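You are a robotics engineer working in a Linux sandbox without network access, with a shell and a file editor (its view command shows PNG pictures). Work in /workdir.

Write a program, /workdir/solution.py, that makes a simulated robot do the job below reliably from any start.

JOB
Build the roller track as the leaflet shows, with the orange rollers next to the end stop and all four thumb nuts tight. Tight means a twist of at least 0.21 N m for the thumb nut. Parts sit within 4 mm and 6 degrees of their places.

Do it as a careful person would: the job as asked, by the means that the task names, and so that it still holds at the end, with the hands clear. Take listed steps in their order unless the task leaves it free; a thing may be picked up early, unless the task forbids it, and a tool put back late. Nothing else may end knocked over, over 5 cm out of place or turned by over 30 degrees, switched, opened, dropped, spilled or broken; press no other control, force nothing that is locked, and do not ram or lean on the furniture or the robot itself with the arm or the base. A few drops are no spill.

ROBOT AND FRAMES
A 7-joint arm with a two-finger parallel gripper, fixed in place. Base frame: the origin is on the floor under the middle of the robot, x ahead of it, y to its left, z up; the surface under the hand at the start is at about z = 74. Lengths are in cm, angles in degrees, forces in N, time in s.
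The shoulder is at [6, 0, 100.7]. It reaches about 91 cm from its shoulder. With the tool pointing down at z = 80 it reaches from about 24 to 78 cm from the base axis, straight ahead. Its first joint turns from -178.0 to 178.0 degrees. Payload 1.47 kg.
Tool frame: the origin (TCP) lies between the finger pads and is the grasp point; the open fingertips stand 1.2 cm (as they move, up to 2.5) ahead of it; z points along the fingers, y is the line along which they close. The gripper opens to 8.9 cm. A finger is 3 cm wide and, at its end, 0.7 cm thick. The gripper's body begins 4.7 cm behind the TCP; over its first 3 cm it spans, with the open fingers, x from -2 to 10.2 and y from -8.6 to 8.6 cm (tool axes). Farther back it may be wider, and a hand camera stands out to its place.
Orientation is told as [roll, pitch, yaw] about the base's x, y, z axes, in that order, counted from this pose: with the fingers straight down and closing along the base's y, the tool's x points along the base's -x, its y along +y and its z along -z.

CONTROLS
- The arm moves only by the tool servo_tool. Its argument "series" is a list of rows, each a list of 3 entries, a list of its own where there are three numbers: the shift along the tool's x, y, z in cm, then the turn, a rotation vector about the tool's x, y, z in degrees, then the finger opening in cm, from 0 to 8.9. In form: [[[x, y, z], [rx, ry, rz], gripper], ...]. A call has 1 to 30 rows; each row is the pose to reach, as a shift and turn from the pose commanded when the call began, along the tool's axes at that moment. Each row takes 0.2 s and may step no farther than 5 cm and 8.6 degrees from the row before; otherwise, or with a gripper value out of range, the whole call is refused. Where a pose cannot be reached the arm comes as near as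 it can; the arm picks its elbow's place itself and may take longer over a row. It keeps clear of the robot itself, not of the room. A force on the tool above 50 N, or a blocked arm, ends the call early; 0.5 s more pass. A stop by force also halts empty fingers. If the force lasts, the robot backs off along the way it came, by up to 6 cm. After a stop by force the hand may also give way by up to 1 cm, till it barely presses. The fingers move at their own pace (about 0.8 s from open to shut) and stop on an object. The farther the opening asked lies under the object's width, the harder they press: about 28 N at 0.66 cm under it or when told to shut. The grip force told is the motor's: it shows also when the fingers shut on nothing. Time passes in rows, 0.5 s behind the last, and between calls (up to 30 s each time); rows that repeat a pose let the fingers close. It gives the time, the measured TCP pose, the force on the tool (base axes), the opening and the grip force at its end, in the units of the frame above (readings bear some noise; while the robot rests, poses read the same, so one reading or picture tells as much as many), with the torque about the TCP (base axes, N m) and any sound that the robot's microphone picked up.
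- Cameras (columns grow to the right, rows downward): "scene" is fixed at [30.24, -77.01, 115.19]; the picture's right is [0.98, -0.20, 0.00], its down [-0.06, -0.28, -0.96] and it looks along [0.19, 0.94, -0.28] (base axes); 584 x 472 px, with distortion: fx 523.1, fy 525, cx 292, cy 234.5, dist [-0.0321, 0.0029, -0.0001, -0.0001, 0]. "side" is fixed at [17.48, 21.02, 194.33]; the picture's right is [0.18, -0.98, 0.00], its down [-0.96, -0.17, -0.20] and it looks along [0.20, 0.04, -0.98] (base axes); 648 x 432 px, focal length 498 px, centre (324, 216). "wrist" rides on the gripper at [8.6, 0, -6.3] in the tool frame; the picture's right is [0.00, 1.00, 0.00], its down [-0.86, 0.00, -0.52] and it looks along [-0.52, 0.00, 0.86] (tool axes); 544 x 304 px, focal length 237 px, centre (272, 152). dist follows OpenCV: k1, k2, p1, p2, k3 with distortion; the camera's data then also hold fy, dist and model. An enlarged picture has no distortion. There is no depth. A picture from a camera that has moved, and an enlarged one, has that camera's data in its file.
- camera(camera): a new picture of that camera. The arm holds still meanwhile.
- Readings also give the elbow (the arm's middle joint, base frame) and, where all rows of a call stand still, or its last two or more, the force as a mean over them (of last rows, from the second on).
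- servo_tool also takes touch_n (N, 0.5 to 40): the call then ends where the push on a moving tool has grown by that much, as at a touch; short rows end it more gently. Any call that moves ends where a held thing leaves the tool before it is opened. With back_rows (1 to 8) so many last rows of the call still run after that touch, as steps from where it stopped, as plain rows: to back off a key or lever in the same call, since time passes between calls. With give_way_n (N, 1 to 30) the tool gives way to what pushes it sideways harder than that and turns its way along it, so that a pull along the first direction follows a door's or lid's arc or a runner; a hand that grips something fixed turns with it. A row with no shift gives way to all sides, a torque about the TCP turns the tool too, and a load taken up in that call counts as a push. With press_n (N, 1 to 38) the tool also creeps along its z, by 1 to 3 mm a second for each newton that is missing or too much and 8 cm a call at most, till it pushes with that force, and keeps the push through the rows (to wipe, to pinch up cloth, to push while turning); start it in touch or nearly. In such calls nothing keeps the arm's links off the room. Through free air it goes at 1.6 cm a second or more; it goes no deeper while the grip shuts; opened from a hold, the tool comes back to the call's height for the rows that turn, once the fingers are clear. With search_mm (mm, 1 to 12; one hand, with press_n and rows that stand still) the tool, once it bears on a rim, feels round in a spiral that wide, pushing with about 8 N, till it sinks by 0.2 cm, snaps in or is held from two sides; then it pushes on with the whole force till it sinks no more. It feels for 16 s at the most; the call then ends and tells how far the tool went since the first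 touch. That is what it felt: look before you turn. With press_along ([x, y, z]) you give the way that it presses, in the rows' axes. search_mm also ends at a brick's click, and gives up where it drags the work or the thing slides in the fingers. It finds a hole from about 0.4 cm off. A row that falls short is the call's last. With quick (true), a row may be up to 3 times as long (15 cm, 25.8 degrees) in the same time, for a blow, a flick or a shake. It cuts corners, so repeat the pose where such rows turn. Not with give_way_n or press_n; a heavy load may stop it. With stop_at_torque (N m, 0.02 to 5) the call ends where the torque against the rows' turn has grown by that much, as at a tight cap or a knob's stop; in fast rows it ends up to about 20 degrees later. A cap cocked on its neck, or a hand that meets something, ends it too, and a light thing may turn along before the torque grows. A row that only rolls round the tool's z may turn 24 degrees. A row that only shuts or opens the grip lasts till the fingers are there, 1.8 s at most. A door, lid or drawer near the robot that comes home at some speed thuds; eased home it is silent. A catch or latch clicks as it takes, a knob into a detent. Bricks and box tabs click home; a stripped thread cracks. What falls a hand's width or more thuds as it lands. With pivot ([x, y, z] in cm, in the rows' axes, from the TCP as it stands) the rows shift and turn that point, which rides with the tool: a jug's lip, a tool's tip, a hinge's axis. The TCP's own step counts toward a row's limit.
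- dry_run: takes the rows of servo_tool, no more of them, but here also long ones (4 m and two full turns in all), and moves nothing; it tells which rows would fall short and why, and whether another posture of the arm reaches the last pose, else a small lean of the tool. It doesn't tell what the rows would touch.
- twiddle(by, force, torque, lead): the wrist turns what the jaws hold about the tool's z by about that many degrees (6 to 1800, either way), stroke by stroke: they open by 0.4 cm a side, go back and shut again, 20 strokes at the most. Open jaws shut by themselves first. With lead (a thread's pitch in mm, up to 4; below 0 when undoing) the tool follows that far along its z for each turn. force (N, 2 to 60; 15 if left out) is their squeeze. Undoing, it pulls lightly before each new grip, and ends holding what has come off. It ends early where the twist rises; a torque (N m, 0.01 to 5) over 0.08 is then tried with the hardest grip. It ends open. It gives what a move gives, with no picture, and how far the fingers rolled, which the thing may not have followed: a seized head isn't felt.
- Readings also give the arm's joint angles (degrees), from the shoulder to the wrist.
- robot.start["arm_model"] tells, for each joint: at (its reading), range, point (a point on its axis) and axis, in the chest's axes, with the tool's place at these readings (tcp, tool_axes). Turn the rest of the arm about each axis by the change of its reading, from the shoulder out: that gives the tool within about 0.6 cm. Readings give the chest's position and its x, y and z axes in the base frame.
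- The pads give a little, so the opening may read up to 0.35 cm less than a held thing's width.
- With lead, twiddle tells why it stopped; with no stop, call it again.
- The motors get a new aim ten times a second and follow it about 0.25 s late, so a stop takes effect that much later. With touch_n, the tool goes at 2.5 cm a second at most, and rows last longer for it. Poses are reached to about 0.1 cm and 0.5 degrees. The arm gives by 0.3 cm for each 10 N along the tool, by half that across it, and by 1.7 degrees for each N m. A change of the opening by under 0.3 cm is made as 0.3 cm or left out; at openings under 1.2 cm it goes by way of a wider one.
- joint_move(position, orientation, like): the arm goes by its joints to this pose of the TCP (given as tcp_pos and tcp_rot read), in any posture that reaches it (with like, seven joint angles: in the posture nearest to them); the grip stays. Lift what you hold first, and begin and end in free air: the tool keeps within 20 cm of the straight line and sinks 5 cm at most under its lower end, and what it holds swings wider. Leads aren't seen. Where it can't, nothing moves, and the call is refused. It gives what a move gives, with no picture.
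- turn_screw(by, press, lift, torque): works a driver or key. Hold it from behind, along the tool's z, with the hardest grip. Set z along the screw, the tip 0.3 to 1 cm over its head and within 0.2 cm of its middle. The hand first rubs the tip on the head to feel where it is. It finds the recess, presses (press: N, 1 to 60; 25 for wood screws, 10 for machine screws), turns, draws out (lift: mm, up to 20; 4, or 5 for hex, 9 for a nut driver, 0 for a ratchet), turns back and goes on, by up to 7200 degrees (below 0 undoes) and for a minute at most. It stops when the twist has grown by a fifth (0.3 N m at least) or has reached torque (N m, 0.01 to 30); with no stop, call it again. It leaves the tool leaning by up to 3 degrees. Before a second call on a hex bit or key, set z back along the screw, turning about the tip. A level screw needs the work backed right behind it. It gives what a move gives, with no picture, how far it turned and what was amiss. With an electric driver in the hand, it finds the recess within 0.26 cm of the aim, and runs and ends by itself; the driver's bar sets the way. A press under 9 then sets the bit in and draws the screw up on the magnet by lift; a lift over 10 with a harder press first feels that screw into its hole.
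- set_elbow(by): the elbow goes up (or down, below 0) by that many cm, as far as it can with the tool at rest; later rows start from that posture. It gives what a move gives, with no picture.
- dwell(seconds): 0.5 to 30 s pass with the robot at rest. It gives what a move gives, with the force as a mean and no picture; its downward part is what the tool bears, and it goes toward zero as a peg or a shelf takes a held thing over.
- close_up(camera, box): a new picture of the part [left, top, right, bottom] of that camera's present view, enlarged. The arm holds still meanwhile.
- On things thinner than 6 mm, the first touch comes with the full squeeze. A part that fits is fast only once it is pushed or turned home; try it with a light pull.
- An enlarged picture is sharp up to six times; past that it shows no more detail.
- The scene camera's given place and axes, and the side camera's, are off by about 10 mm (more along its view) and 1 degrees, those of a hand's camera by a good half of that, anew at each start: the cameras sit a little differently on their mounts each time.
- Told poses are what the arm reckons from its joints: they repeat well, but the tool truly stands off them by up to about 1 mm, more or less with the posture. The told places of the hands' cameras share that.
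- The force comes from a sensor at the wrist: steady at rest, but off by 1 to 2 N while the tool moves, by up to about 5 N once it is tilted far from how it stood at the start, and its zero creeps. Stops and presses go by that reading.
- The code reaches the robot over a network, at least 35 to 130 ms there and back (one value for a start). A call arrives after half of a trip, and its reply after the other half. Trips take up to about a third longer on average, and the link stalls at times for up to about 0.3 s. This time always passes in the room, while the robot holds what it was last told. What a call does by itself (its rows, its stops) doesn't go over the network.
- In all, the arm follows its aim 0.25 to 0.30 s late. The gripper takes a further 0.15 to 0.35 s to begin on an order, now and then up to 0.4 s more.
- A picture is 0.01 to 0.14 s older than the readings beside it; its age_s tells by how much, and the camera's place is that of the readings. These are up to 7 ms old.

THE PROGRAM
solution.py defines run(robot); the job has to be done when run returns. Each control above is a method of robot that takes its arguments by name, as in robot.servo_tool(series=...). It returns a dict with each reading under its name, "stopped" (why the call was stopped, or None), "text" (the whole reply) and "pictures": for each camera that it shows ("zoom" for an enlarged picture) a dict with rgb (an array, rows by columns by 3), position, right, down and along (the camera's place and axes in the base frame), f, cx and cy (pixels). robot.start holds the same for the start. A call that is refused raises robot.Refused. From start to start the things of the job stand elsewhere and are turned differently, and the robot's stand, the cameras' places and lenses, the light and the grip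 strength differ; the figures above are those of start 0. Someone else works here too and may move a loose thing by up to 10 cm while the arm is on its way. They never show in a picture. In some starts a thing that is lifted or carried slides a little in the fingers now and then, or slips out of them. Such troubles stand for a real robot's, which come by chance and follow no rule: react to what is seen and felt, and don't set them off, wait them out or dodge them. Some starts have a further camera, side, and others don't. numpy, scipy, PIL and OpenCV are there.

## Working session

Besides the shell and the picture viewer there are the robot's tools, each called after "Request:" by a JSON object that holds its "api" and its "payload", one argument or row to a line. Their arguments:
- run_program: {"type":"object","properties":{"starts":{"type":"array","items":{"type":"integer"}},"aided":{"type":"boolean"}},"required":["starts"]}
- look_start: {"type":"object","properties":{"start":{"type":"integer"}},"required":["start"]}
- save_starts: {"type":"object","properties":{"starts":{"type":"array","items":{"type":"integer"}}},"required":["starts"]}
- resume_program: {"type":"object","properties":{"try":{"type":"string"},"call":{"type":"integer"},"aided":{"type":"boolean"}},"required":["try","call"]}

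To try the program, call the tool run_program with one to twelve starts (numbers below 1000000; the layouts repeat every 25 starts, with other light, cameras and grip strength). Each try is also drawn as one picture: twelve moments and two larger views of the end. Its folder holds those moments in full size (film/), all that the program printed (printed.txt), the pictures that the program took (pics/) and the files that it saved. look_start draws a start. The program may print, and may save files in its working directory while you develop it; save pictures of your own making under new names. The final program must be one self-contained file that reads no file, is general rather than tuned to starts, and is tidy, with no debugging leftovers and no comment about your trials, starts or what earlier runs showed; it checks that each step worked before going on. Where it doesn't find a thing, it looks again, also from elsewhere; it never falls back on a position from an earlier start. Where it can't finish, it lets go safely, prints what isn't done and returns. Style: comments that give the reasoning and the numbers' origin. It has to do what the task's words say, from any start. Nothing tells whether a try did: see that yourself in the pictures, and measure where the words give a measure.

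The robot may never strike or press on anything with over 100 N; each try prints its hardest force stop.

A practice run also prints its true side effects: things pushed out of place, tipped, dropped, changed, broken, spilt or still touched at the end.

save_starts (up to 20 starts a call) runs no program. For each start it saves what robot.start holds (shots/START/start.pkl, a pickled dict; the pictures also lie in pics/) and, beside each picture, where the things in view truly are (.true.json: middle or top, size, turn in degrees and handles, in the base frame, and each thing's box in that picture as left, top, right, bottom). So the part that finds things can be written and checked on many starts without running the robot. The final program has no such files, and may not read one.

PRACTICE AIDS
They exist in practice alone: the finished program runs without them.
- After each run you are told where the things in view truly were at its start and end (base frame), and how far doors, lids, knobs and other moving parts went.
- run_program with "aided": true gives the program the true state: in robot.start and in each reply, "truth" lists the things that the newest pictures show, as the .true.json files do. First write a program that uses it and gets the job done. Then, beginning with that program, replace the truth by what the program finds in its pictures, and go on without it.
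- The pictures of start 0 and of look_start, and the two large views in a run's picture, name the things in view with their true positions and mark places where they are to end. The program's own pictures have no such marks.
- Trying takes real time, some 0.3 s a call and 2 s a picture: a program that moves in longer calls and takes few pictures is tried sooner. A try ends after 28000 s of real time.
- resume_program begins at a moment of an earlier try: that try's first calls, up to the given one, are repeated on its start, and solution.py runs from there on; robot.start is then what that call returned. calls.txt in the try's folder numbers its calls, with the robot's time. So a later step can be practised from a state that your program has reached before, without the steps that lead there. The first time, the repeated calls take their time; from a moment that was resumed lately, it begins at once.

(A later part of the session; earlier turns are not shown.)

```bash
cd /workdir && cat src/c_vision.py src/d_arm.py
```

```text
# ---------------------------------------------------------------- seeing

class View:
    """An enlarged wrist picture (these have no distortion) and where it was taken."""

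    def __init__(self, picture, mount, tool_to_camera, opening):
        self.rgb = picture['rgb'].astype(np.float32)
        self.size = np.array(self.rgb.shape[1::-1])
        self.focal = picture['f']
        self.centre = np.array([picture['cx'], picture['cy']]) - 0.5  # told from the pixel's corner
        self.told = camera_pose(picture)
        self.tool = self.told @ inv(tool_to_camera)
        self.fingers = placed(self.tool, finger_boxes(opening))
        self.correct(mount)

    def correct(self, mount):
        self.pose = self.told @ mount
        self.eye = self.pose[:3, 3]

    def project(self, points):
        local = (points - self.eye) @ self.pose[:3, :3]
        return self.centre + self.focal * local[..., :2] / np.maximum(local[..., 2:], 0.1)

    def inside(self, pixels, margin=0):
        return ((pixels > margin) & (pixels < self.size - 1 - margin)).all(-1)

    def shows(self, points, screens=()):
        return self.inside(self.project(points), 8) & ~hidden(points, self.eye, self.fingers + list(screens))

    def edges(self, shape, pose, screens):
        """The shape's edge points in this picture: in its own frame, in pixels, the
        normals in the picture and the pixels per cm there."""
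        own, tangents = shape.edges(pose, self.eye, self.fingers + list(screens))
        points = apply(pose, own)
        pixels = self.project(points)
        way = unit(self.project(apply(pose, own + 0.01 * tangents)) - pixels)
        scale = self.focal / np.maximum((points - self.eye) @ self.pose[:3, 2], 0.1)
        keep = self.inside(pixels, 4)
        return own[keep], pixels[keep], way[keep, ::-1] * [1, -1], scale[keep]

    def layers(self, shape):
        """The picture in which a shape's edges are sought.  Bright steel has strong highlights
        and a faint outline, but it stands out from the wood by having no tint."""
        if not shape.shiny:
            return self.rgb
        tint = (self.rgb[..., 0] - self.rgb[..., 2]) / (self.rgb.max(2) + 20)
        return np.dstack([0.5 * self.rgb, 300 * tint]).astype(np.float32)

    def nearest_edges(self, layers, pixels, normals, span):
        """The sharpest change of colour along each normal, nearer ones preferred, and
        whether it stands out from the grain (about 1 level a pixel)."""
        steps = np.arange(-span - 2, span + 2.1, 0.5)
        at = (pixels[:, None] + steps[:, None] * normals[:, None]).astype(np.float32)
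        along = (normals[:, None, ::-1] * [1, -1]).astype(np.float32)
        profile = sum(cv2.remap(layers, at + k * along, None, cv2.INTER_LINEAR,
                                borderMode=cv2.BORDER_REPLICATE) for k in (-1.5, 0, 1.5)) / 3
        slope = 2 * norm(gaussian_filter1d(profile, 2, axis=1, order=1, mode='nearest'), axis=2)
        peak = (slope >= np.roll(slope, 1, 1)) & (slope > np.roll(slope, -1, 1)) & (abs(steps) <= span)
        merit = peak * np.sqrt(slope) * np.exp(-(steps / span) ** 2)
        best, row = np.clip(merit.argmax(1), 1, len(steps) - 2), np.arange(len(pixels))
        a, b, c = slope[row, best - 1], slope[row, best], slope[row, best + 1]
        offset = steps[best] + 0.25 * np.clip((a - c) / np.minimum(a - 2 * b + c, -1e-6), -1, 1)
        return pixels + offset[:, None] * normals, peak[row, best] & (b > 2.5)


def camera_pose(picture):
    axes = np.array([picture['right'], picture['down'], picture['along']], float).T
    return frame(picture['position'], Rotation.from_matrix(axes).as_matrix())


class Matches:
    """Edge points of a shape paired with the edges found near them in one view."""

    def __init__(self, view, shape, pose, span, screens=()):
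        own, pixels, normals, scale = view.edges(shape, pose, screens)
        self.view, self.expected, found = view, len(own), np.zeros(len(own), bool)
        if len(own):
            pixels, found = view.nearest_edges(view.layers(shape), pixels, normals, max(2.5, span * np.median(scale)))
        self.own, self.pixels, self.normals, self.scale = own[found], pixels[found], normals[found], scale[found]

    def misses(self, pose):
        """How far, in cm, the model's edges lie from those found."""
        return ((self.view.project(apply(pose, self.own)) - self.pixels) * self.normals).sum(1) / self.scale


def varied(pose, axes, change):
    """The pose after a shift along and a turn about the given axes (six numbers)."""
    return frame(pose[:3, 3] + axes @ change[:3], rot(axes @ change[3:]) @ pose[:3, :3])


def search(shape, pose, views, spans, axes=np.eye(3), screens=(), step=0.12):
    """The pose on a grid (within +-spans) whose edges lie best on the pictures' edges."""
    lever = np.radians(max(shape.half.max() * 0.7, 2.0))
    counts = np.ceil(np.array(spans) * np.repeat([1, lever], 3) / step).astype(int)
    ranges = [np.linspace(-s, s, 2 * n + 1) for s, n in zip(spans, counts)]
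    shifts, turns = (np.array(list(itertools.product(*r))) for r in (ranges[:3], ranges[3:]))
    score = np.zeros((len(turns), len(shifts)))
    for view in views:
        own, _, normals, scale = view.edges(shape, pose, screens)
        if len(own) < 5:
            continue
        shrink = min(1.0, 1.5 / (step * np.median(scale)))  # a grid step becomes 1.5 pixels
        small = cv2.resize(view.layers(shape), None, fx=shrink, fy=shrink, interpolation=cv2.INTER_AREA)
        small = cv2.GaussianBlur(small, (0, 0), 0.7)
        dx, dy = (cv2.Sobel(small, -1, *order) / 8 for order in ((1, 0), (0, 1)))
        # Edge strength across 12 directions, levelled so that a faint edge counts too.
        strength = np.stack([norm(dx * np.cos(a) + dy * np.sin(a), axis=2) for a in np.arange(12) * np.pi / 12])
        strength = np.pad(strength / (strength + 8), ((0, 0), (1, 1), (1, 1)), constant_values=0.2)
        direction = np.round(np.arctan2(normals[:, 1], normals[:, 0]) * 12 / np.pi).astype(int) % 12
        for k, turn in enumerate(turns):
            points = apply(varied(pose, axes, np.r_[0, 0, 0, turn]), own) + (shifts @ axes.T)[:, None]
            at = np.clip((view.project(points) + 0.5) * shrink + 1, 0, np.array(strength.shape[:0:-1]) - 1).astype(int)
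            score[k] += strength[direction, at[..., 1], at[..., 0]].sum(1)
    # Where the pictures cannot tell, the pose stays as it was.
    score *= 1 - 0.01 * norm(shifts, axis=1) - 0.01 * lever * norm(turns, axis=1)[:, None]
    if not score.any():
        return pose
    k, j = np.unravel_index(score.argmax(), score.shape)
    return varied(pose, axes, np.r_[shifts[j], turns[k]])


def refine(shape, pose, views, leeway, axes=np.eye(3), screens=()):
    """Fits the edges to a fraction of a pixel.  `leeway` tells how far each of the six
    freedoms may plausibly be off (0: not at all).  Gives the pose and the share of its
    edge points that were found where it puts them."""
    leeway, first = np.array(leeway, float), pose
    free = np.eye(6)[leeway > 0] * leeway
    change, blur = np.zeros(len(free)), 0.09 if shape.shiny else 0.04
    for span in np.array([0.16, 0.08, 0.03]) + blur:
        matches = [Matches(view, shape, pose, span, screens) for view in views]

        def misses(values):
            trial = varied(first, axes, values @ free)
            return np.concatenate([m.misses(trial) for m in matches] + [0.03 * values])

        change = least_squares(misses, change, loss='cauchy', f_scale=span / 3, max_nfev=15).x
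        pose = varied(first, axes, change @ free)
    good = sum((abs(m.misses(pose)) < np.maximum(blur, 0.9 / m.scale)).sum() for m in matches)
    return pose, good / max(sum(m.expected for m in matches), 25)


def reconcile(sightings, plate):
    """A first guess at the plate and the mount, from where each view saw the plate."""
    marks = skin([box(-15, 15, -8, 8, 0, 1)], 15)

    def unpack(values):
        return varied(plate, np.eye(3), np.r_[values[6:9], 0, 0, values[9]]), frame(values[:3], rot(values[3:6]))

    def misses(values):
        trial, mount = unpack(values)
        return np.concatenate([apply(told @ mount @ seen - trial, marks).ravel() for told, seen in sightings]
                              + [0.03 * values[:6]])

    return unpack(least_squares(misses, np.zeros(10), loss='soft_l1', f_scale=0.05).x)


def calibrate(views, plate, mount):
    """Solves for the camera's true mount and the level plate's pose together."""
    def unpack(values):
        new_mount = mount @ frame(values[:3], rot(values[3:6]))
        for view in views:
            view.correct(new_mount)
        return varied(plate, np.eye(3), np.r_[values[6:9], 0, 0, values[9]]), new_mount

    def misses(values):
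        trial = unpack(values)[0]
        return np.concatenate([m.misses(trial) for m in matches] + [0.03 * values[:6]])

    unpack(np.zeros(10))
    for span in (0.3, 0.15, 0.08):
        matches = [Matches(view, PLATE, plate, span) for view in views]
        solution = least_squares(misses, np.zeros(10), loss='cauchy', f_scale=span / 3, max_nfev=20)
        plate, mount = unpack(solution.x)
    return plate, mount, np.median(abs(solution.fun))


def to_hsv(rgb):
    return cv2.split(cv2.cvtColor(rgb.astype(np.float32), cv2.COLOR_RGB2HSV))


def colour_mask(view, name):
    """Where the picture has a part's colour.  The bench's wood serves as a grey card: in a
    light that makes the plate's arrow white, its red, green and blue are 0.5, 0.39 and 0.3."""
    rgb = cv2.GaussianBlur(view.rgb, (0, 0), 0.8) / 255
    hue, saturation, _ = to_hsv(rgb)
    wood = (abs(hue - 30) < 13) & (abs(saturation - 0.42) < 0.2)
    if wood.mean() > 0.03:
        rgb = rgb * [0.5, 0.39, 0.3] / np.median(rgb[wood], axis=0)
    hue, saturation, value = to_hsv(rgb)
    masks = {'rail': (abs(hue - 220) < 20) & (saturation > 0.3),
             'bar': (abs(hue - 44) < 8) & (saturation > 0.55),
             'orange roller': (abs(hue - 16) < 6) & (saturation > 0.6),
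             'end stop': (abs(wrap(hue)) < 9) & (saturation > 0.45),
             'steel roller': (saturation < 0.22) & (value > 0.3),
             'sleeve': (saturation < 0.22) & (value > 0.58),
             'nut': (saturation < 0.22) & (value < 0.4)}
    return masks[name].astype(np.float32)


CELL = 0.2  # of the maps seen from above


class Map:
    """The views' colour masks laid onto a level plane, as if seen from straight above."""

    def __init__(self, views, low, high):
        self.views, self.low = views, np.array(low[:2], float)
        self.grid = np.stack(np.meshgrid(*[np.arange(a, b, CELL) for a, b in zip(low[:2], high[:2])]), -1)

    def of(self, name, height):
        points = np.dstack([self.grid, np.full(self.grid.shape[:2], height)])
        total, weights = np.zeros((2, *self.grid.shape[:2]), np.float32)
        for view in self.views:
            pixels = view.project(points)
            weight = view.inside(pixels) * (unit(view.eye - points)[..., 2] ** 6)  # steep views count most
            free = np.ones(view.rgb.shape[:2], np.float32)
            for finger in view.fingers:
                cv2.fillConvexPoly(free, cv2.convexHull(view.project(skin([finger], 9)).astype(np.int32)), 0)
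            pixels = pixels.astype(np.float32)
            weight *= cv2.remap(free, pixels, None, cv2.INTER_NEAREST)
            total += weight * cv2.remap(colour_mask(view, name), pixels, None, cv2.INTER_LINEAR)
            weights += weight
        return total / np.maximum(weights, 1e-6)

    def peaks(self, image, length, width, bore, count):
        """Places and headings at which a patch of this size (a ring, given a bore) is
        filled and its surroundings are not."""
        reach = int(np.hypot(length, width) / 2 / CELL) + 6
        u, v = np.meshgrid(*[np.arange(-reach, reach + 1) * CELL] * 2)
        best, heading = np.full(image.shape, -1.0), np.zeros(image.shape)
        for angle in [0] if bore else np.arange(0, 180, max(2.5, 40 / max(length, width))):
            c, s = np.cos(np.radians(angle)), np.sin(np.radians(angle))
            if bore:
                out = np.maximum(np.hypot(u, v) - width / 2, bore - np.hypot(u, v))
            else:
                out = np.maximum(abs(c * u + s * v) - length / 2, abs(c * v - s * u) - width / 2)
            inner, outer = out < -0.1, (out > 0.2) & (out < 0.9)
            score = cv2.filter2D(image, -1, (inner / inner.sum() - outer / outer.sum()).astype(np.float32),
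                                 borderType=cv2.BORDER_REPLICATE)
            heading[score > best] = angle
            best = np.maximum(best, score)
        found = []
        while len(found) < count and best.max() > 0.4:
            at = np.unravel_index(best.argmax(), best.shape)
            found.append((self.grid[at], heading[at], best[at]))
            local = (self.grid - self.grid[at]) @ rot(Z * heading[at])[:2, :2]
            best[(abs(local) < [0.9 * length, 0.9 * width]).all(-1)] = -1
        return found


def find_plate(views, bench):
    """The plate's pose by its white arrow, or None."""
    for view in views:
        plan = Map([view], view.eye - 70, view.eye + 70)
        count, labels = cv2.connectedComponents((plan.of('sleeve', bench + PLATE_THICKNESS) > 0.5).astype(np.uint8))
        for label in np.flatnonzero(abs(np.bincount(labels.ravel()) * CELL ** 2 - 42) < 16):  # the arrow's area
            points = plan.grid[labels == label]
            middle = points.mean(0)
            way = np.linalg.svd(points - middle, full_matrices=False)[2][0]
            along, across = (points - middle) @ way, (points - middle) @ [-way[1], way[0]]
            if abs(np.ptp(along) - 19.5) > 3 or abs(np.ptp(across) - 5.2) > 1.5:
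                continue
            way *= np.sign(along[abs(across) > 1.5].mean())  # the barbs lie towards the head
            # The arrow's centre of area lies 1.5 behind the plate's middle.
            pose = frame([*(middle + 1.5 * way), bench + PLATE_THICKNESS], rot(Z * bearing(way)))
            pose, quality = match_plate([view], pose)
            if quality > 0.45:
                return pose
    return None


def match_plate(views, pose):
    """The plate as these views alone show it, whatever the mount's error."""
    pose = search(PLATE, pose, views, (2.1, 2.1, 1.5, 0, 0, 2), step=0.3)
    pose = search(PLATE, pose, views, (0.3, 0.3, 0.45, 0, 0, 0.6), step=0.15)
    return refine(PLATE, pose, views, (1, 1, 1, 1, 1, 1))


class Part:
    def __init__(self, name, pose, askew=False):
        self.name, self.pose = name, pose
        self.fitted = False  # whether it is in its place on the track
        self.askew = askew  # whether it has come down on other things, so at any height and slope

    @property
    def shape(self):
        if self.name in ROLLERS and not self.fitted:
            return ON_WOOD[self.name]
        return (SHAPES if self.upright else TOPPLED_SHAPES)[self.name]

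    @property
    def upright(self):
        return self.pose[2, 2] > 0.7

    @property
    def inverted(self):
        return self.pose[2, 2] < -0.7

    @property
    def round(self):
        """Whether it looks the same from all sides."""
        return self.name in RINGS and abs(self.pose[2, 2]) > 0.5

    @property
    def heading(self):
        """Told by the axis that stays level as it topples: y for a ring, else x."""
        return bearing(self.pose[:3, 1]) - 90 if self.name in RINGS else bearing(self.pose[:3, 0])

    @property
    def posture(self):
        """Its axes with heading and slope taken out, and the height of its middle as it rests so."""
        axes = max(SQUARE_TURNS, key=lambda turn: (rot(Z * self.heading) @ turn * self.pose[:3, :3]).sum())
        return frame(Z * (abs(axes[2]) @ self.shape.half), axes)

    @property
    def place(self):
        return self.pose[:3, 3]

    def boxes(self, pose=None):
        if self.name in ROLLERS:  # four slats make an octagon
            own = [(frame(axes=rot(X * 45 * k)), np.array([7.35, 1.3, 0.5])) for k in range(4)]
            own.append(box(-9.3, 9.3, -0.25, 0.25, -0.25, 0.25))
        else:
            own = [(frame(), self.shape.half)]
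        return placed(self.pose if pose is None else pose, own)

# ---------------------------------------------------------------- moving

LEAST_SPARE = 0.3  # of the arm's reach; stretched further, it no longer follows its rows


class Arm:
    """The arm in base-frame poses.  Rows count from the commanded pose, so that is kept."""

    def __init__(self, robot):
        self.robot, self.reading = robot, robot.start
        self.model = {key: np.array(value) for key, value in robot.start['arm_model'].items()}
        self.chest = frame(robot.start['chest position'], np.array(robot.start['chest axes']).T)
        self.rest = frame(self.model['tcp'], Rotation.from_matrix(self.model['tool_axes'].T).as_matrix())
        self.shoulder = apply(self.chest, self.model['point'][1])
        self.aim = self.chest @ self.rest
        self.opening = min(8.9, self.width)
        self.tool_to_camera = inv(self.aim) @ camera_pose(robot.start['pictures']['wrist'])
        self.mount = np.eye(4)  # from the camera's told pose to its true one

    @property
    def pose(self):
        turn = Rotation.from_euler('xyz', self.reading['tcp_rot'], degrees=True).as_matrix()
        return frame(self.reading['tcp_pos'], turn @ np.diag([-1.0, 1, -1]))

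    @property
    def width(self):
        return self.reading['gripper_width']

    @property
    def force(self):
        return np.array(self.reading['force'])

    @property
    def moment(self):
        return np.array(self.reading['moment'])

    def outward(self, place):
        return bearing(place - self.shoulder)

    def swing(self, pose):
        """The camera's heading, counted from straight away from the robot.  The last joint
        ends 175 degrees either way from there."""
        return wrap(bearing(pose[:3, 0]) - self.outward(pose[:3, 3]))

    def joints_for(self, pose):
        """Joint angles with the elbow up and over the line to the hand, or None."""
        goal = inv(self.chest) @ pose
        joints = np.array([self.outward(pose[:3, 3]), 20, 0, 90, 0, 65, -self.swing(pose)])
        for _ in range(40):
            chain, axes, pivots = np.eye(4), [], []
            turns = Rotation.from_rotvec(self.model['axis'] * (joints - self.model['at'])[:, None], degrees=True)
            for axis, pivot, turn in zip(self.model['axis'], self.model['point'], turns.as_matrix()):
                axes.append(chain[:3, :3] @ axis)
                pivots.append(apply(chain, pivot))
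                chain = chain @ frame(pivot - turn @ pivot, turn)
            tool = chain @ self.rest
            error = np.r_[(goal - tool)[:3, 3] / 30, np.radians(rotvec(goal[:3, :3] @ tool[:3, :3].T))]
            if norm(error) < 1e-3:
                low, high = self.model['range'].T
                return joints if ((joints > low + 5) & (joints < high - 5)).all() else None
            jacobian = np.c_[np.cross(axes, tool[:3, 3] - pivots) / 30, axes].T
            step = jacobian.T @ np.linalg.solve(jacobian @ jacobian.T + 0.002 * np.eye(6), error)
            joints = joints + np.degrees(step) * min(1, 0.4 / norm(step))
        return None

    def spare(self, pose):
        """How much farther the arm could stretch.  By the arm's model, upper arm and forearm
        make 64.88, and the wrist lies 24.68 up the tool's axis and 7.6 beside it."""
        way = pose[:3, 3] - 24.68 * pose[:3, 2] - self.shoulder
        along = way @ pose[:3, 2]
        return 64.88 - np.hypot(along, np.sqrt(way @ way - along ** 2) - 7.6)

    def reaches(self, pose, spare=1.0):
        """Whether the pose has reach to spare and keeps the wrist bent (straight, it is singular)."""
        if self.spare(pose) < spare or abs(self.swing(pose)) > 140:
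            return False
        joints = self.joints_for(pose)
        return joints is not None and joints[5] > 22

    def within(self, pose):
        """The pose, drawn in towards the robot if it is out of reach."""
        while self.spare(pose) < LEAST_SPARE and norm((pose[:3, 3] - self.shoulder)[:2]) > 20:
            pose = shifted(pose, -0.1 * rot(Z * self.outward(pose[:3, 3]))[:, 0])
        return pose

    def between(self, start, end, step):
        """Poses along a straight line; the hand turns the way that its last joint allows."""
        turn = wrap(self.outward(end[:3, 3]) - self.outward(start[:3, 3])) + self.swing(end) - self.swing(start)
        lean = rotvec(start[:3, :3].T @ rot(-Z * turn) @ end[:3, :3])
        way = end[:3, 3] - start[:3, 3]
        count = int(np.ceil(max(norm(way) / step, (abs(turn) + norm(lean)) / min(8.0, 2.5 * step), 1e-6)))
        return [frame(start[:3, 3] + way * k, rot(Z * turn * k) @ start[:3, :3] @ rot(lean * k))
                for k in np.arange(1, count + 1) / count]

    def path(self, goals, step):
        return [pose for a, b in zip([self.aim, *goals], goals) for pose in self.between(a, b, step)]

    def follow(self, poses, **options):
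        """Runs through the poses, one a row.  Tells why it stopped early, if it did."""
        while poses:
            rows = []
            for pose in poses[:30]:
                change = inv(self.aim) @ pose
                rows.append([change[:3, 3].tolist(), rotvec(change[:3, :3]).tolist(), float(self.opening)])
                if norm(rows[-1][1]) > 160:
                    break
            self.reading = self.robot.servo_tool(series=rows, **options)
            if self.reading['stopped']:
                self.aim = self.pose
                return self.reading['stopped']
            self.aim, poses = poses[len(rows) - 1], poses[len(rows):]
        return None

    def move(self, *goals, step=3.5, **options):
        """Through free air and to rest: the last pose is held while the arm catches up."""
        for _ in range(2):
            stopped = self.follow(self.path(goals, step) + [goals[-1]] * 3, **options)
            if stopped:
                raise Trouble(stopped)
            # Stops and presses shift the commanded pose; at rest the readings show where it is.
            distance, angle = gap(self.pose, goals[-1])
            if distance < 0.25 and angle < 1.5:
                error = inv(self.aim) @ self.pose
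                self.aim = self.aim @ frame(0.6 * error[:3, 3], rot(0.6 * rotvec(error[:3, :3])))
                return
            self.aim, goals = self.pose, goals[-1:]
        if distance > 0.6 or angle > 3:
            raise Trouble('the arm fell short')

    def feel(self, force, **options):
        """Presses straight down with this force."""
        down = (-Z @ self.aim[:3, :3]).tolist()
        stopped = self.follow([self.aim] * 5, press_n=force, press_along=down, **options)
        self.aim = self.pose
        return stopped

    def grip(self, opening):
        self.opening = opening
        self.follow([self.aim] * 4)

    def let_go(self, opening):
        """Opens the fingers and backs them off along their length."""
        self.grip(min(opening, 8.9))
        self.move(*[self.within(self.aim @ frame(-back * Z)) for back in (2, 4)], step=1.5)

    @property
    def twist(self):
        """How far the upper arm is turned from its plain posture.  Rows let this creep, until
        the arm would meet the body or a joint its end."""
        return abs(self.reading['joint angles'][2])

    def raise_elbow(self):
        if self.twist > 25:
            self.reading = self.robot.set_elbow(by=30)

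    def unwind(self, pose):
        """To a pose high in free air, with the joints in their plain posture."""
        turn = Rotation.from_matrix(pose[:3, :3] @ np.diag([-1.0, 1, -1])).as_euler('xyz', degrees=True)
        self.reading = self.robot.joint_move(position=pose[:3, 3].tolist(), orientation=turn.tolist(),
                                             like=self.joints_for(pose).tolist())
        self.aim = pose
        self.move(pose)

    def facing(self, target, distance, swing=0, pitch=31):
        """A tool pose from which the camera looks at the target (at pitch 31, straight down).
        Where that is out of reach, the hand leans outwards or inwards as far as it has to."""
        away = self.outward(target)
        for lean in sorted(range(-60, 61, 4), key=abs):
            axes = rot(-lean * rot(Z * away)[:, 1]) @ tool_axes(away + swing, pitch)
            pose = frame(target - axes @ (self.tool_to_camera[:3, 3] + distance * self.tool_to_camera[:3, 2]), axes)
            if self.reaches(pose):
                return pose
        raise Trouble('no viewpoint within reach')

    def picture(self, left, top, right, bottom):
        reply = self.robot.close_up(camera='wrist', box=[float(v) for v in (left, top, right, bottom)])
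        return View(reply['pictures']['zoom'], self.mount, self.tool_to_camera, self.width)

    def overview(self, tiles=1):
        """All that the camera sees; in more tiles it shows more detail."""
        size = np.array(self.robot.start['pictures']['wrist']['rgb'].shape[1::-1])
        tile = size * min(1, 1.04 / tiles)  # tiles overlap a little
        corners = itertools.product(*np.linspace((0, 0), size - tile, tiles).T)
        return [self.picture(*corner, *(corner + tile)) for corner in corners]

    def close_up(self, boxes):
        """A picture just large enough for as much of the boxes as is in sight."""
        whole = View(self.robot.start['pictures']['wrist'], self.mount, self.tool_to_camera, self.width)
        whole.told = self.pose @ self.tool_to_camera
        whole.correct(self.mount)
        pixels = np.clip(whole.project(skin(boxes, 3)), 0, whole.size)
        half = whole.size * np.clip((np.ptp(pixels, axis=0) / whole.size).max() + 0.03, 1 / 5, 1) / 2
        middle = np.clip((pixels.min(0) + pixels.max(0)) / 2, half, whole.size - half)
        return self.picture(*(middle - half), *(middle + half))
```

```bash
cd /workdir && cat src/e_bench.py
```

```text
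# ---------------------------------------------------------------- knowing the bench

# For each part: length, width and bore of the patch of colour that it shows from above.
PATCHES = {'rail': (33, 2.0, 0), 'bar': (33, 2.2, 0), 'end stop': (12, 1.6, 0),
           'steel roller': (14.5, 2.7, 0), 'orange roller': (14.5, 2.7, 0),
           'sleeve': (2.0, 2.0, 0.3), 'nut': (3.0, 3.0, 0.3)}
# A part that slips from the fingers may topple: by what turn, and the patch that it then shows.
TOPPLED = {'rail': [(180 * X, (33, 2.0, 0)), (90 * X, (33, 3.4, 0)), (-90 * X, (33, 3.4, 0))],
           'sleeve': [(90 * Y, (3.0, 2.0, 0))],
           'nut': [(180 * Y, (3.0, 3.0, 0.8)), (90 * Y, (1.2, 2.9, 0)), (-90 * Y, (1.2, 2.9, 0))]}
BENCH_TOP = box(-60, 60, -27.5, 30, -4, -PLATE_THICKNESS)  # around the plate, as far as parts may lie
LEAFLET_BOX = frame(axes=LEAN) @ frame((0, 8.5, 16)), np.array([22.5, 10, 16])  # with its prop and a margin
PLATE_BOXES = [box(-17, 17, -10, 10, -PLATE_THICKNESS, 0),
               *[box(x - 0.4, x + 0.4, y - 0.4, y + 0.4, 0, STUD_HEIGHT) for x, y in STUDS],
               *[box(13.5, 16.5, 4.0 * side, 6.7 * side, 0, 2.6) for side in (-1, 1)]]  # the stop's brackets
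TRAY = box(-6.7, 6.7, -2.7, 2.7, -ROLLER_RADIUS - TRAY_THICKNESS, -ROLLER_RADIUS)  # under each roller


class Bench:
    """Where the plate and the parts are."""

    def __init__(self, arm):
        self.arm = arm
        self.level = 74.0  # as told; the calibration measures it
        self.plate = None
        self.site = None  # the plate's first pose: the bench is counted from there
        self.leaflet = None
        self.seats = []
        self.parts = []
        self.grooves = []  # the places of the rollers' tray
        self.last_seen = {}  # for each kind of part, where one went missing

    def local(self, points):
        return apply(inv(self.site), points)

    def loose(self, name):
        return [part for part in self.parts if part.name == name and not part.fitted]

    def missing(self, *names):
        """How many parts (of these kinds) are not accounted for."""
        return sum(COUNTS[name] - sum(part.name == name for part in self.parts) for name in names or COUNTS)

    def forget(self, part):
        self.parts.remove(part)
        self.last_seen.setdefault(part.name, part.place)

    def obstacles(self, without=None):
        tray = [piece for groove in self.grooves for piece in placed(groove, [TRAY])]
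        return (placed(self.site, [BENCH_TOP]) + placed(self.leaflet, [LEAFLET_BOX]) + placed(self.plate, PLATE_BOXES)
                + tray + [piece for part in self.parts if part is not without for piece in part.boxes()])

    def free_places(self, part):
        """Where a part can be laid down with room around it, those in easiest reach first."""
        if part.name in ROLLERS:  # anywhere but in the tray it would roll off
            poses, room = self.grooves, 0.5
            things = [piece for other in self.parts for piece in other.boxes()]
        else:
            poses = [self.site @ frame((x, y, -PLATE_THICKNESS), rot(Z * turn)) @ part.posture
                     for x in range(-42, 43, 2) for y in range(-23, 5, 3)
                     for turn in range(0, 180 if part.upright else 360, 90)]
            poses = [pose for pose in poses if self.local(apply(pose, skin(part.boxes(np.eye(4)), 99)))[:, 1].min() > -25]
            things, room = self.obstacles()[1:], 2.5
            if part.name == 'rail' and not part.upright:  # the lane that it came from may be all the room there is
                things, room = self.obstacles(part)[1:], 0.7
        poses = sorted(poses, key=lambda pose: abs(norm((pose[:3, 3] - self.arm.shoulder)[:2]) - 50))
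        return [pose for pose in poses if clearances(skin(part.boxes(pose), 1.5), things, room).min() >= room]

    def locate_plate(self):
        arm = self.arm
        arm.opening = 0.8  # nearly shut, the fingers hide least
        arm.move(shifted(arm.aim, Z * max(2, self.level + 42 - arm.aim[2, 3])))
        for k, heading in enumerate((10, -30, 50, -70, 90, 30, -10, -50, 70)):
            target = np.r_[(arm.shoulder + 52 * rot(Z * heading)[:, 0])[:2], self.level]
            (arm.move if k else arm.unwind)(arm.facing(target, 52))
            plate = find_plate(arm.overview(), self.level)
            if plate is not None:
                return self.calibrate(frame([*plate[:2, 3], self.level + PLATE_THICKNESS],
                                            rot(Z * bearing(plate[:3, 0]))))
        raise Trouble('the base plate is not to be seen')

    def calibrate(self, plate):
        """The plate is seen from eight sides; only the true mount makes all views agree."""
        arm, views, sightings = self.arm, [], []
        for along, distance, swing, pitch in ((-14, 36, 0, 25), (4, 34, 100, 28), (-4, 27, 70, 0),
                                              (-10, 26, 0, 0), (10, 26, 0, 0), (4, 27, -70, 0),
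                                              (-4, 34, -100, 28), (14, 36, 0, 25)):
            arm.move(arm.facing(apply(plate, along * X), distance, swing, pitch))
            pair = [arm.close_up(placed(plate, [box(0, x, -11, 11, 0, 3)])) for x in (-18, 18)]
            seen, quality = match_plate(pair, plate)
            if quality > 0.45:
                views += pair
                sightings.append((pair[0].told, inv(pair[0].pose) @ seen))
        if len(sightings) < 5:
            raise Trouble('the base plate was not seen well enough')
        self.plate, arm.mount, miss = calibrate(views, *reconcile(sightings, plate))
        self.level = self.plate[2, 3] - PLATE_THICKNESS
        if miss > 0.06:  # twice what a good calibration leaves
            raise Trouble('the views of the base plate disagree')
        self.site, self.seats = self.plate, leaflet_steps(self.plate)

    def locate_leaflet(self, views):
        pose, axes = self.site @ frame((0, 19, -PLATE_THICKNESS)), self.site[:3, :3]
        pose = search(LEAFLET, pose, views, (14, 8, 0, 0, 0, 16), axes, step=0.4)
        pose, quality = refine(LEAFLET, pose, views, (1, 1, 0, 0, 0, 1))
        if quality < 0.3:
            raise Trouble('the leaflet is not to be seen')
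        self.leaflet = pose

    def see_track(self, views, screens=(), anywhere=False):
        """The plate's pose, measured with all that is fitted to it, and how far that puts the
        studs from where they were (inf if the views don't show the track)."""
        track, pose = Shape(PLATE.half, (0, 0, 0)), self.plate
        track.include(PLATE, np.eye(4))
        for part in self.parts:
            if part.fitted:
                track.include(part.shape, inv(self.plate) @ part.pose)
        if anywhere:
            pose = search(track, pose, views, (12, 12, 0, 0, 0, 30), screens=screens, step=0.6)
        pose = search(track, pose, views, (0.75, 0.75, 0, 0, 0, 1.5), screens=screens, step=0.15)
        pose, quality = refine(track, pose, views, (1, 1, 0, 0, 0, 1), screens=screens)
        moved = norm(apply(pose - self.plate, [(x, y, 0) for x, y in STUDS]), axis=1).max()
        return pose, moved if quality > 0.4 else np.inf

    def move_track(self, pose):
        for thing in self.seats + [part for part in self.parts if part.fitted]:
            thing.pose = pose @ inv(self.plate) @ thing.pose
        self.plate = pose

    def recognise(self, views):
        """Brings the loose parts up to date: those in sight are checked, missing ones sought."""
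        for part in [part for part in self.parts if not part.fitted]:
            if self.in_sight(part, views, self.obstacles(part)) and self.measure(part, views)[1] < part.shape.enough:
                self.forget(part)
        corners = apply(self.site, skin([BENCH_TOP], 999))
        plan = Map(views, corners.min(0), corners.max(0))
        for name in filter(self.missing, SHAPES):
            found = [(colour + self.examine(part, views), part) for colour, part in self.candidates(name, plan)]
            for merit, part in sorted(found, key=lambda entry: -entry[0]):
                if merit > 1.05 and self.missing(name) and self.vacant(part):  # true parts reach 1.2
                    self.parts.append(part)
        for part in self.loose('steel roller') + self.loose('orange roller'):
            if (len(self.grooves) < len(SLOTS) and abs(self.local(part.place)[2] - ROLLER_RADIUS) < 0.4
                    and all(gap(part.pose, groove)[0] > 2 for groove in self.grooves)):
                self.grooves.append(part.pose)
        self.last_seen = {name: place for name, place in self.last_seen.items() if self.missing(name)}

    def bases(self, name, place):
        """How high over the bench a loose part may rest there.  Rollers come in a tray."""
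        if (abs(apply(inv(self.plate), [*place, 0])[:2]) < PLATE.half[:2]).all():
            return [PLATE_THICKNESS]
        if name not in ROLLERS:
            return [0]
        in_tray = len(self.grooves) < len(SLOTS) or any(norm(place - groove[:2, 3]) < 2 for groove in self.grooves)
        return [TRAY_THICKNESS] if in_tray else [0, TRAY_THICKNESS]

    def candidates(self, name, plan):
        """The patches that have a part's colour and size: how well (0 to 1), and the part there."""
        for turn, patch in [(0 * Y, PATCHES[name]), *TOPPLED.get(name, ())]:
            posture = Part(name, frame(axes=rot(turn))).posture
            # The outline lies on top, but on a cylinder that lies on its side it runs at mid-height.
            outline = TRAY_THICKNESS + ROLLER_RADIUS if name in ROLLERS else posture[2, 3] * (1 if turn[1] % 180 else 2)
            for place, heading, colour in plan.peaks(plan.of(name, self.level + outline), *patch, COUNTS[name] + 6):
                for base in self.bases(name, place):
                    yield colour, Part(name, frame([*place, self.level + base], rot(Z * heading)) @ posture)

    def examine(self, part, views):
        """Fits a candidate's edges.  Tells the share that was found, or 0 if it can't be the part."""
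        if not self.vacant(part):
            return 0
        spans = (0.6, 0.6, 0, 0, 0, 0 if part.round else 15) if part.name in RINGS else (1.5, 0.9, 0, 0, 0, 3)
        part.pose = search(part.shape, part.pose, views, spans, rot(Z * part.heading), step=0.15)
        part.pose, quality = self.measure(part, views)
        # From above, a rail on its teeth differs from an upright one only in showing no slots.
        if part.name == 'rail' and part.inverted and refine(teeth_shape(-Z), part.pose, views, (1, 0, 0, 0, 0, 0))[1] > 0.25:
            return 0
        return quality * (quality > part.shape.enough and self.in_sight(part, views))

    def outlines(self, name, place, view):
        """Level parts that look like something within 12 of a place, the best likeness first.  Steel
        is as grey as the plate, so rollers are sought everywhere instead of by their colour."""
        if name in ROLLERS:
            parts = [Part(name, frame(place, rot(Z * heading)) @ frame(across * Y))
                     for heading, across in itertools.product(range(0, 180, 10), range(-12, 13, 3))]
        else:
            parts = [part for _, part in self.candidates(name, Map([view], place - 35, place + 35))]
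        likeness = {}
        for part in parts:
            axes = rot(Z * part.heading)
            pose = search(part.shape, part.pose, [view], (12, 1.5, 0, 0, 0, 5), axes, step=0.25)
            part.pose, likeness[part] = refine(part.shape, pose, [view], (1, 1, 1, 0, 3, 2), axes)
        return sorted(parts, key=lambda part: -likeness[part])

    def recognise_fallen(self, name, place, views):
        """Seeks a long part that has come down on other things near a place.  The first view,
        from above, shows where it may lie; the others add its height, slope and roll."""
        least, best, rolls = 0.55, None, name not in ROLLERS
        for part, roll in itertools.product(self.outlines(name, place, views[0])[:25], (-20, 0, 20) if rolls else (0,)):
            axes, sight = rot(Z * part.heading), unit(views[0].eye - part.place)
            pose = search(part.shape, turned(part.pose, roll * axes[:, 0], part.place), views,
                          (0.5, 0.25, 3.5, 0, 20, 2), np.c_[axes[:, :2], sight], step=0.25)
            pose, quality = refine(part.shape, pose, views, (1, 1, 1, 15 * rolls, 2, 2), axes, self.obstacles()[1:])
            found = Part(name, pose, askew=True)
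            if quality > least and self.vacant(found) and self.in_sight(found, views, self.obstacles()):
                least, best = quality, found
        if best is not None and not self.lies_level(best):  # a level one is left to the usual search
            self.parts.append(best)

    def lies_level(self, part):
        """Whether a part rests squarely on the bench, the plate or the tray, within 3 degrees and 0.4."""
        height = part.place[2] - self.level - part.posture[2, 3]
        return (angle_between(part.pose[2, :3], part.posture[2, :3]) < 3
                and min(abs(height - base) for base in self.bases(part.name, part.place[:2])) < 0.4)

    def in_sight(self, part, views, screens=()):
        """Whether both ends of a part show; else nothing tells where it lies along its length."""
        ends = apply(part.pose, part.shape.half * np.array([[1, 0, 1], [-1, 0, 1]]))
        return np.any([view.shows(ends, screens) for view in views], axis=0).all()

    def vacant(self, part):
        """Whether a part can lie there: on the bench, and not inside something known."""
        x, y, _ = self.local(part.place)
        things = self.obstacles(part)[1:]
        return abs(x) < 60 and -27.5 < y < 30 and clearances(part.place[None], things).min() > 0.5

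    def measure(self, part, views):
        leeway = (1, 1, 0, 0, 0, 0 if part.round else 2)
        return refine(part.shape, part.pose, views, leeway, screens=self.obstacles(part)[1:])
```

```bash
cd /workdir && cat src/f_plan.py
```

```text
# ---------------------------------------------------------------- choosing a grasp

PINCH = 0.9  # held no deeper than this, a rail or bar can rock between the fingertips
# For each part: its width between the pads; how far over its middle the fingers' depth is
# counted from; the depths to try, best first; and how far from its middle it may be held.
GRIPS = {'rail': (2.0, RAIL_HEIGHT / 2, (2.4, PINCH), 4), 'bar': (2.2, BAR_HEIGHT / 2, (1.35, PINCH), 4),
         'end stop': (1.6, STOP_HEIGHT / 2, (1.9,), 2),
         'steel roller': (2.7, 0, (0.85, 0.6, 0.4), 6), 'orange roller': (2.7, 0, (0.85, 0.6, 0.4), 6),
         'sleeve': (2.0, SLEEVE_HEIGHT / 2, (2.0,), 0), 'nut': (2.9, NUT_HEIGHT / 2, (1.3,), 0),
         'rail on its side': (RAIL_HEIGHT, 1.0, (1.75, 1.0), 4)}
LONG = ('rail', 'bar')  # these go onto two studs at once
THREAD_LENGTH, THREAD_PLAY = 1.75, 0.21  # a stud's threaded end, and the play of a hole on it
FREE_TILT = 2.0  # what the play on the plain shank allows a rail
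NUT_OPENING = 3.8
TIP_GAP = 0.2  # between the bench and fingertips that go as deep as they can
# To stand a toppled part up: its axis and width between the pads; how much wider they may open;
# the hand's pitches to start from (90 further on, at -39, the camera would meet the bench); and
# how high the fingertips then have to stay.  A rail has to turn about its length, so it is held
# by its middle tooth: the fingertips, 0.7 thick, just fit the slots.
QUARTER_TURNS = {'sleeve': (1, 2.0, 1.2, (54,), 0), 'nut': (1, 2.9, 1.2, (54,), 0),
                 'rail': (0, SLOTS[1] - SLOTS[0] - SLOT_WIDTH, SLOT_WIDTH - 0.7, (54, 46, 62), RAIL_HEIGHT - SLOT_DEPTH)}


class Seat:
    """A place for a part, and how far above it the part is clear of everything."""

    def __init__(self, name, pose, rise):
        self.name, self.pose, self.rise = name, pose, rise
        self.part = None
        self.twist = 0.0  # what a nut in it has been seen to bear


class Grasp:
    """`hold` is the part's pose in the tool frame; `start` and `end` are its poses when it is
    taken and let go, as the hand sees them (a round part looks the same from many sides)."""

    def __init__(self, part, seat, hold, start, end, width, opening):
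        self.part, self.seat, self.hold, self.start, self.end = part, seat, hold, start, end
        self.width, self.opening = width, opening
        self.taken = None  # the tool's pose at the grip
        self.bias, self.quality = np.eye(4), 0.8  # of the camera's first sight of it in the fingers


def holds(name):
    """The ways to hold a part, plainest first: (cost, hold, depth).  A pitch keeps the pads flat on it."""
    width, anchor, depths, farthest = GRIPS[name]
    ways = []
    for pitch, offset, depth in itertools.product(range(-40, 41, 5), range(-farthest, farthest + 1, 2), depths):
        axes = tool_axes(0, pitch)
        past = (depth - 1.6 * abs(axes[2, 0])) / -axes[2, 2]  # the pad's lower corner is at that depth
        tool = frame([offset, 0, anchor] - (fingertip(width) - past) * axes[:, 2], axes)
        if past > -0.3 + 0.6 * (name not in ROLLERS):
            ways.append((abs(pitch) / 20 + abs(offset) / 3 + 0.7 * depths.index(depth), inv(tool), depth))
    return sorted(ways, key=lambda way: way[0])


def lying_as(part):
    return 'rail on its side' if part.name == 'rail' and not (part.upright or part.inverted) else part.name


def toppled_holds(part):
    """The same for a toppled part, which is only carried.  A ring is taken from straight above."""
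    if part.name in RINGS:
        tcp = Z * (TIP_GAP + fingertip(GRIPS[part.name][0]) - part.posture[2, 3])
        ways = [(0, inv(frame(tcp, tool_axes(0))), 0)]
    else:
        ways = holds(lying_as(part))
    return [(cost, hold @ frame(axes=rot(Z * turn) @ part.posture[:3, :3]), depth)
            for cost, hold, depth in ways for turn in (0, 180)]


def likenesses(name, pose):
    """The poses in which a part would look just the same, and how awkward each is."""
    turns = range(0, 360, 15) if name in RINGS else (0, 180)
    rolls = sorted(range(-30, 31, 5), key=abs) if name in ROLLERS else (0,)
    return [(abs(roll) / 15, pose @ frame(axes=rot(Z * turn) @ rot(X * roll))) for roll in rolls for turn in turns]


def hand_skin(opening):
    return np.vstack([skin(finger_boxes(opening), 0.8), HAND_SKIN])


class Planner:
    def __init__(self, arm, bench):
        self.arm, self.bench = arm, bench
        self.shunned = []  # tool poses at which something went wrong

    def rocked(self, name, pose, hold, tilt, play):
        """The tool pose with the hand tipped about a rail's or bar's length.  The part tips
        along as far as its play on the studs allows; for the rest it rocks in the fingers."""
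        half, along = SHAPES[name].half[2], self.bench.plate[:3, 0]
        engaged = np.clip(self.bench.plate[2, 3] + STUD_HEIGHT - pose[2, 3] + half, 0, 2 * half)
        allowed = min(tilt, np.degrees(np.arctan2(play, engaged)))
        part = turned(pose, along * allowed, pose[:3, 3] + Z * (engaged / 2 - half))
        return turned(part @ inv(hold), along * (tilt - allowed), apply(part, Z * (half - PINCH / 2)))

    def tool_for(self, name, pose, hold):
        """The tool pose that has a part at this pose, and the tilt that this takes where the
        far studs lie beyond the upright hand's reach."""
        if name not in LONG:
            return pose @ inv(hold), 0
        for tilt in np.arange(0, 25, 0.25):
            tool = self.rocked(name, pose, hold, tilt, THREAD_PLAY)
            if self.arm.spare(tool) > LEAST_SPARE + np.clip((tilt - FREE_TILT) / 3, 0, 1):  # rocking takes some room
                break
        return tool, tilt

    def strain(self, tools, hand, obstacles):
        """How awkward it is to be at these poses; inf if the arm can't or the hand would touch."""
        if min(map(self.arm.spare, tools)) < LEAST_SPARE or not self.arm.reaches(tools[0], LEAST_SPARE):
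            return np.inf
        room = np.ones(len(obstacles))
        for tool in tools:
            room = np.minimum(room, clearances(apply(tool, hand), obstacles))
            if room.min() < 0.12:
                return np.inf
        return (4 * (np.maximum(0.6 - room, 0) ** 2).sum() + (self.arm.swing(tools[0]) / 130) ** 4
                + max(0, 1 - self.arm.spare(tools[0]))
                + sum(1.5 for pose in self.shunned if np.less(gap(pose, tools[0]), (6, 20)).all()))

    def blindness(self, tool, name, pose, obstacles):
        """The share of a part's top that is hidden from the camera just before and after the grip."""
        eye = apply(tool @ frame(-4 * Z), self.arm.tool_to_camera[:3, 3])
        marks = apply(pose, Z * SHAPES[name].half[2] + 0.7 * np.array([X, -X, Y, -Y]))
        return hidden(marks, eye, obstacles).mean()

    def stance(self, seat, hold, opening, obstacles, most_tilt, limit):
        """The cheapest way to have the hand at a seat, back out and lift: (cost, part's pose)."""
        hand, best = hand_skin(opening), None
        ways = likenesses(seat.name, seat.pose)
        for cost, alike in sorted(ways, key=lambda way: way[0] + abs(self.arm.swing(way[1] @ inv(hold))) / 1000):
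            if cost >= limit:
                break
            tools, tilts = zip(*[self.tool_for(seat.name if most_tilt else None, shifted(alike, Z * up), hold)
                                 for up in (0, 1.2, seat.rise + 0.7)])
            if tilts[-1] <= most_tilt:
                backs = [tools[0] @ frame(-back * Z) for back in (1.2, 4)]
                if most_tilt:  # once it is off a fitted part, the hand may draw in
                    backs[1] = self.arm.within(backs[1])
                cost += min(tilts[-1], 4) / 2 + self.strain([*tools, *backs], hand, obstacles)
                if cost < limit:
                    cost += 4 * self.blindness(tools[0], seat.name, alike, obstacles)
                if cost < limit:
                    limit, best = cost, alike
        return (np.inf, None) if best is None else (limit, best)

    def grasp(self, part, seat, on_track=True, limit=10.0):
        """The best grasp for bringing the part to the seat, or None."""
        obstacles, width, best = self.bench.obstacles(part), GRIPS[lying_as(part)][0], None
        for cost, hold, depth in holds(part.name) if part.upright else toppled_holds(part):
            if cost >= limit:
                break
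            most_tilt = on_track * (20 if depth == PINCH else FREE_TILT)
            placing, end = self.stance(seat, hold, width + 0.6, obstacles, most_tilt, limit - cost)
            for extra, opening in ((0, width + 1.2), (0.4, width + 0.6)) if end is not None else ():
                total = cost + placing + extra
                taking, start = self.stance(Seat(part.name, part.pose, 3.3), hold, opening, obstacles, 0, limit - total)
                if start is not None:
                    limit = total + taking
                    best = Grasp(part, seat, hold, start, end, width, opening)
        return best

    def quarter_turn(self, part, pose):
        """The best grasp for turning a part that lies like this a quarter turn towards upright,
        on the spot and about the line between the pads; or None."""
        axis, width, play, pitches, floor = QUARTER_TURNS[part.name]
        obstacles, best, limit = self.bench.obstacles(part), None, 8.0
        hand, shut = hand_skin(width + play), hand_skin(width)
        for pitch, (_, start) in itertools.product(pitches, likenesses(part.name, pose)):
            before, after = (tool_axes(bearing(start[:3, axis]) - 90, angle) for angle in (pitch, pitch - 90))
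            turn = after @ before.T
            axes = turn @ start[:3, :3]
            if abs(start[2, axis]) > 0.1 or (part.name != 'sleeve' and axes[2, 2] < start[2, 2]):
                continue
            # The TCP's place follows from how low the fingertips may go before and after.  Ending
            # 0.5 high lets the pads reach that much further, across a ring's middle.
            heights = abs(np.array([start[2, :3], axes[2]])) @ part.shape.half + [0, 0.5]
            end = frame(start[:3, 3] + Z * (heights[1] - heights[0]), axes)
            rises = TIP_GAP + np.array([0, floor]) - heights - [(shut @ tool[2]).min() for tool in (before, after)]
            hold = inv(frame(start[:3, 3] + np.linalg.solve([Z, turn[2], before[:, 1]], [*rises, 0]), before)) @ start
            cost = sum(self.strain([tool, tool @ frame(-4 * Z)], hand, obstacles)
                       for tool in (start @ inv(hold), end @ inv(hold)))
            if cost < limit:
                limit, best = cost, Grasp(part, Seat(part.name, end, 2.0), hold, start, end, width, width + play)
        return best

    def errand(self, part):
        """A grasp that leaves a part nearer, clear of its neighbours or nearer to upright."""
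        grasp, places = None, self.bench.free_places(part)
        if part.name == 'rail' and part.inverted:  # set down 29 degrees or more aslant, it settles onto its side
            places = [shifted(turned(pose, 40 * side * pose[:3, 0], pose[:3, 3]), 0.25 * Z) for pose in places for side in (1, -1)]
        elif not part.upright:
            grasp = None if part.askew else self.quarter_turn(part, part.pose)
            places = (pose for pose in places if self.quarter_turn(part, pose))
        grasps = (self.grasp(part, Seat(part.name, pose, 2.0), on_track=False, limit=14) for pose in places)
        return grasp or next(filter(None, itertools.islice(grasps, 12)), None)

    def stroke(self, seat):
        """Tool poses 4 degrees apart that turn a seated nut clockwise by up to 152 degrees.
        At a far stud the hand leans, so it has to swing about the stud, not its own axis."""
        obstacles, hand = self.bench.obstacles(seat.part), hand_skin(NUT_OPENING)
        away = self.arm.outward(seat.pose[:3, 3])
        for halves, (_, hold, _) in itertools.product(((76, 60, 44), (28, 16)), holds('nut')):
            for half, middle in itertools.product(halves, (0, 20, -20, 40, -40)):
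                tools = [frame(seat.pose[:3, 3], rot(Z * (away + middle - turn))) @ inv(hold)
                         for turn in range(-half, half + 1, 4)]
                if all(self.strain([tool, shifted(tool, Z), shifted(tool, Z) @ frame(-3 * Z)], hand, obstacles) < 2.5
                       for tool in tools[::-2]):
                    return tools
        raise Trouble('there is no room to turn the nut')


def leaflet_steps(plate):
    """The seats in the leaflet's order; of each kind the far ones come first."""
    def seat(name, x, y, height, rise=None, turn=0):
        half = SHAPES[name].half[2]
        return Seat(name, plate @ frame((x, y, height), rot(Z * turn)), rise or STUD_HEIGHT - height + half)

    sleeves, bars = RAIL_HEIGHT + SLEEVE_HEIGHT / 2, RAIL_HEIGHT + SLEEVE_HEIGHT + BAR_HEIGHT / 2
    return [*[seat('rail', 0, y, RAIL_HEIGHT / 2) for y in (STUD_Y, -STUD_Y)],
            *[seat('steel roller' if k < 4 else 'orange roller', x, 0, ROLLER_AXIS_HEIGHT,
                   RAIL_HEIGHT - ROLLER_AXIS_HEIGHT + ROLLER_RADIUS, 90) for k, x in enumerate(SLOTS)],
            seat('end stop', STUD_X, 0, STOP_HEIGHT / 2, 2.6, 90),
            *[seat('sleeve', x, y, sleeves) for x, y in STUDS],
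            *[seat('bar', 0, y, bars) for y in (STUD_Y, -STUD_Y)],
            *[seat('nut', x, y, bars + (BAR_HEIGHT + NUT_HEIGHT) / 2) for x, y in STUDS]]
```

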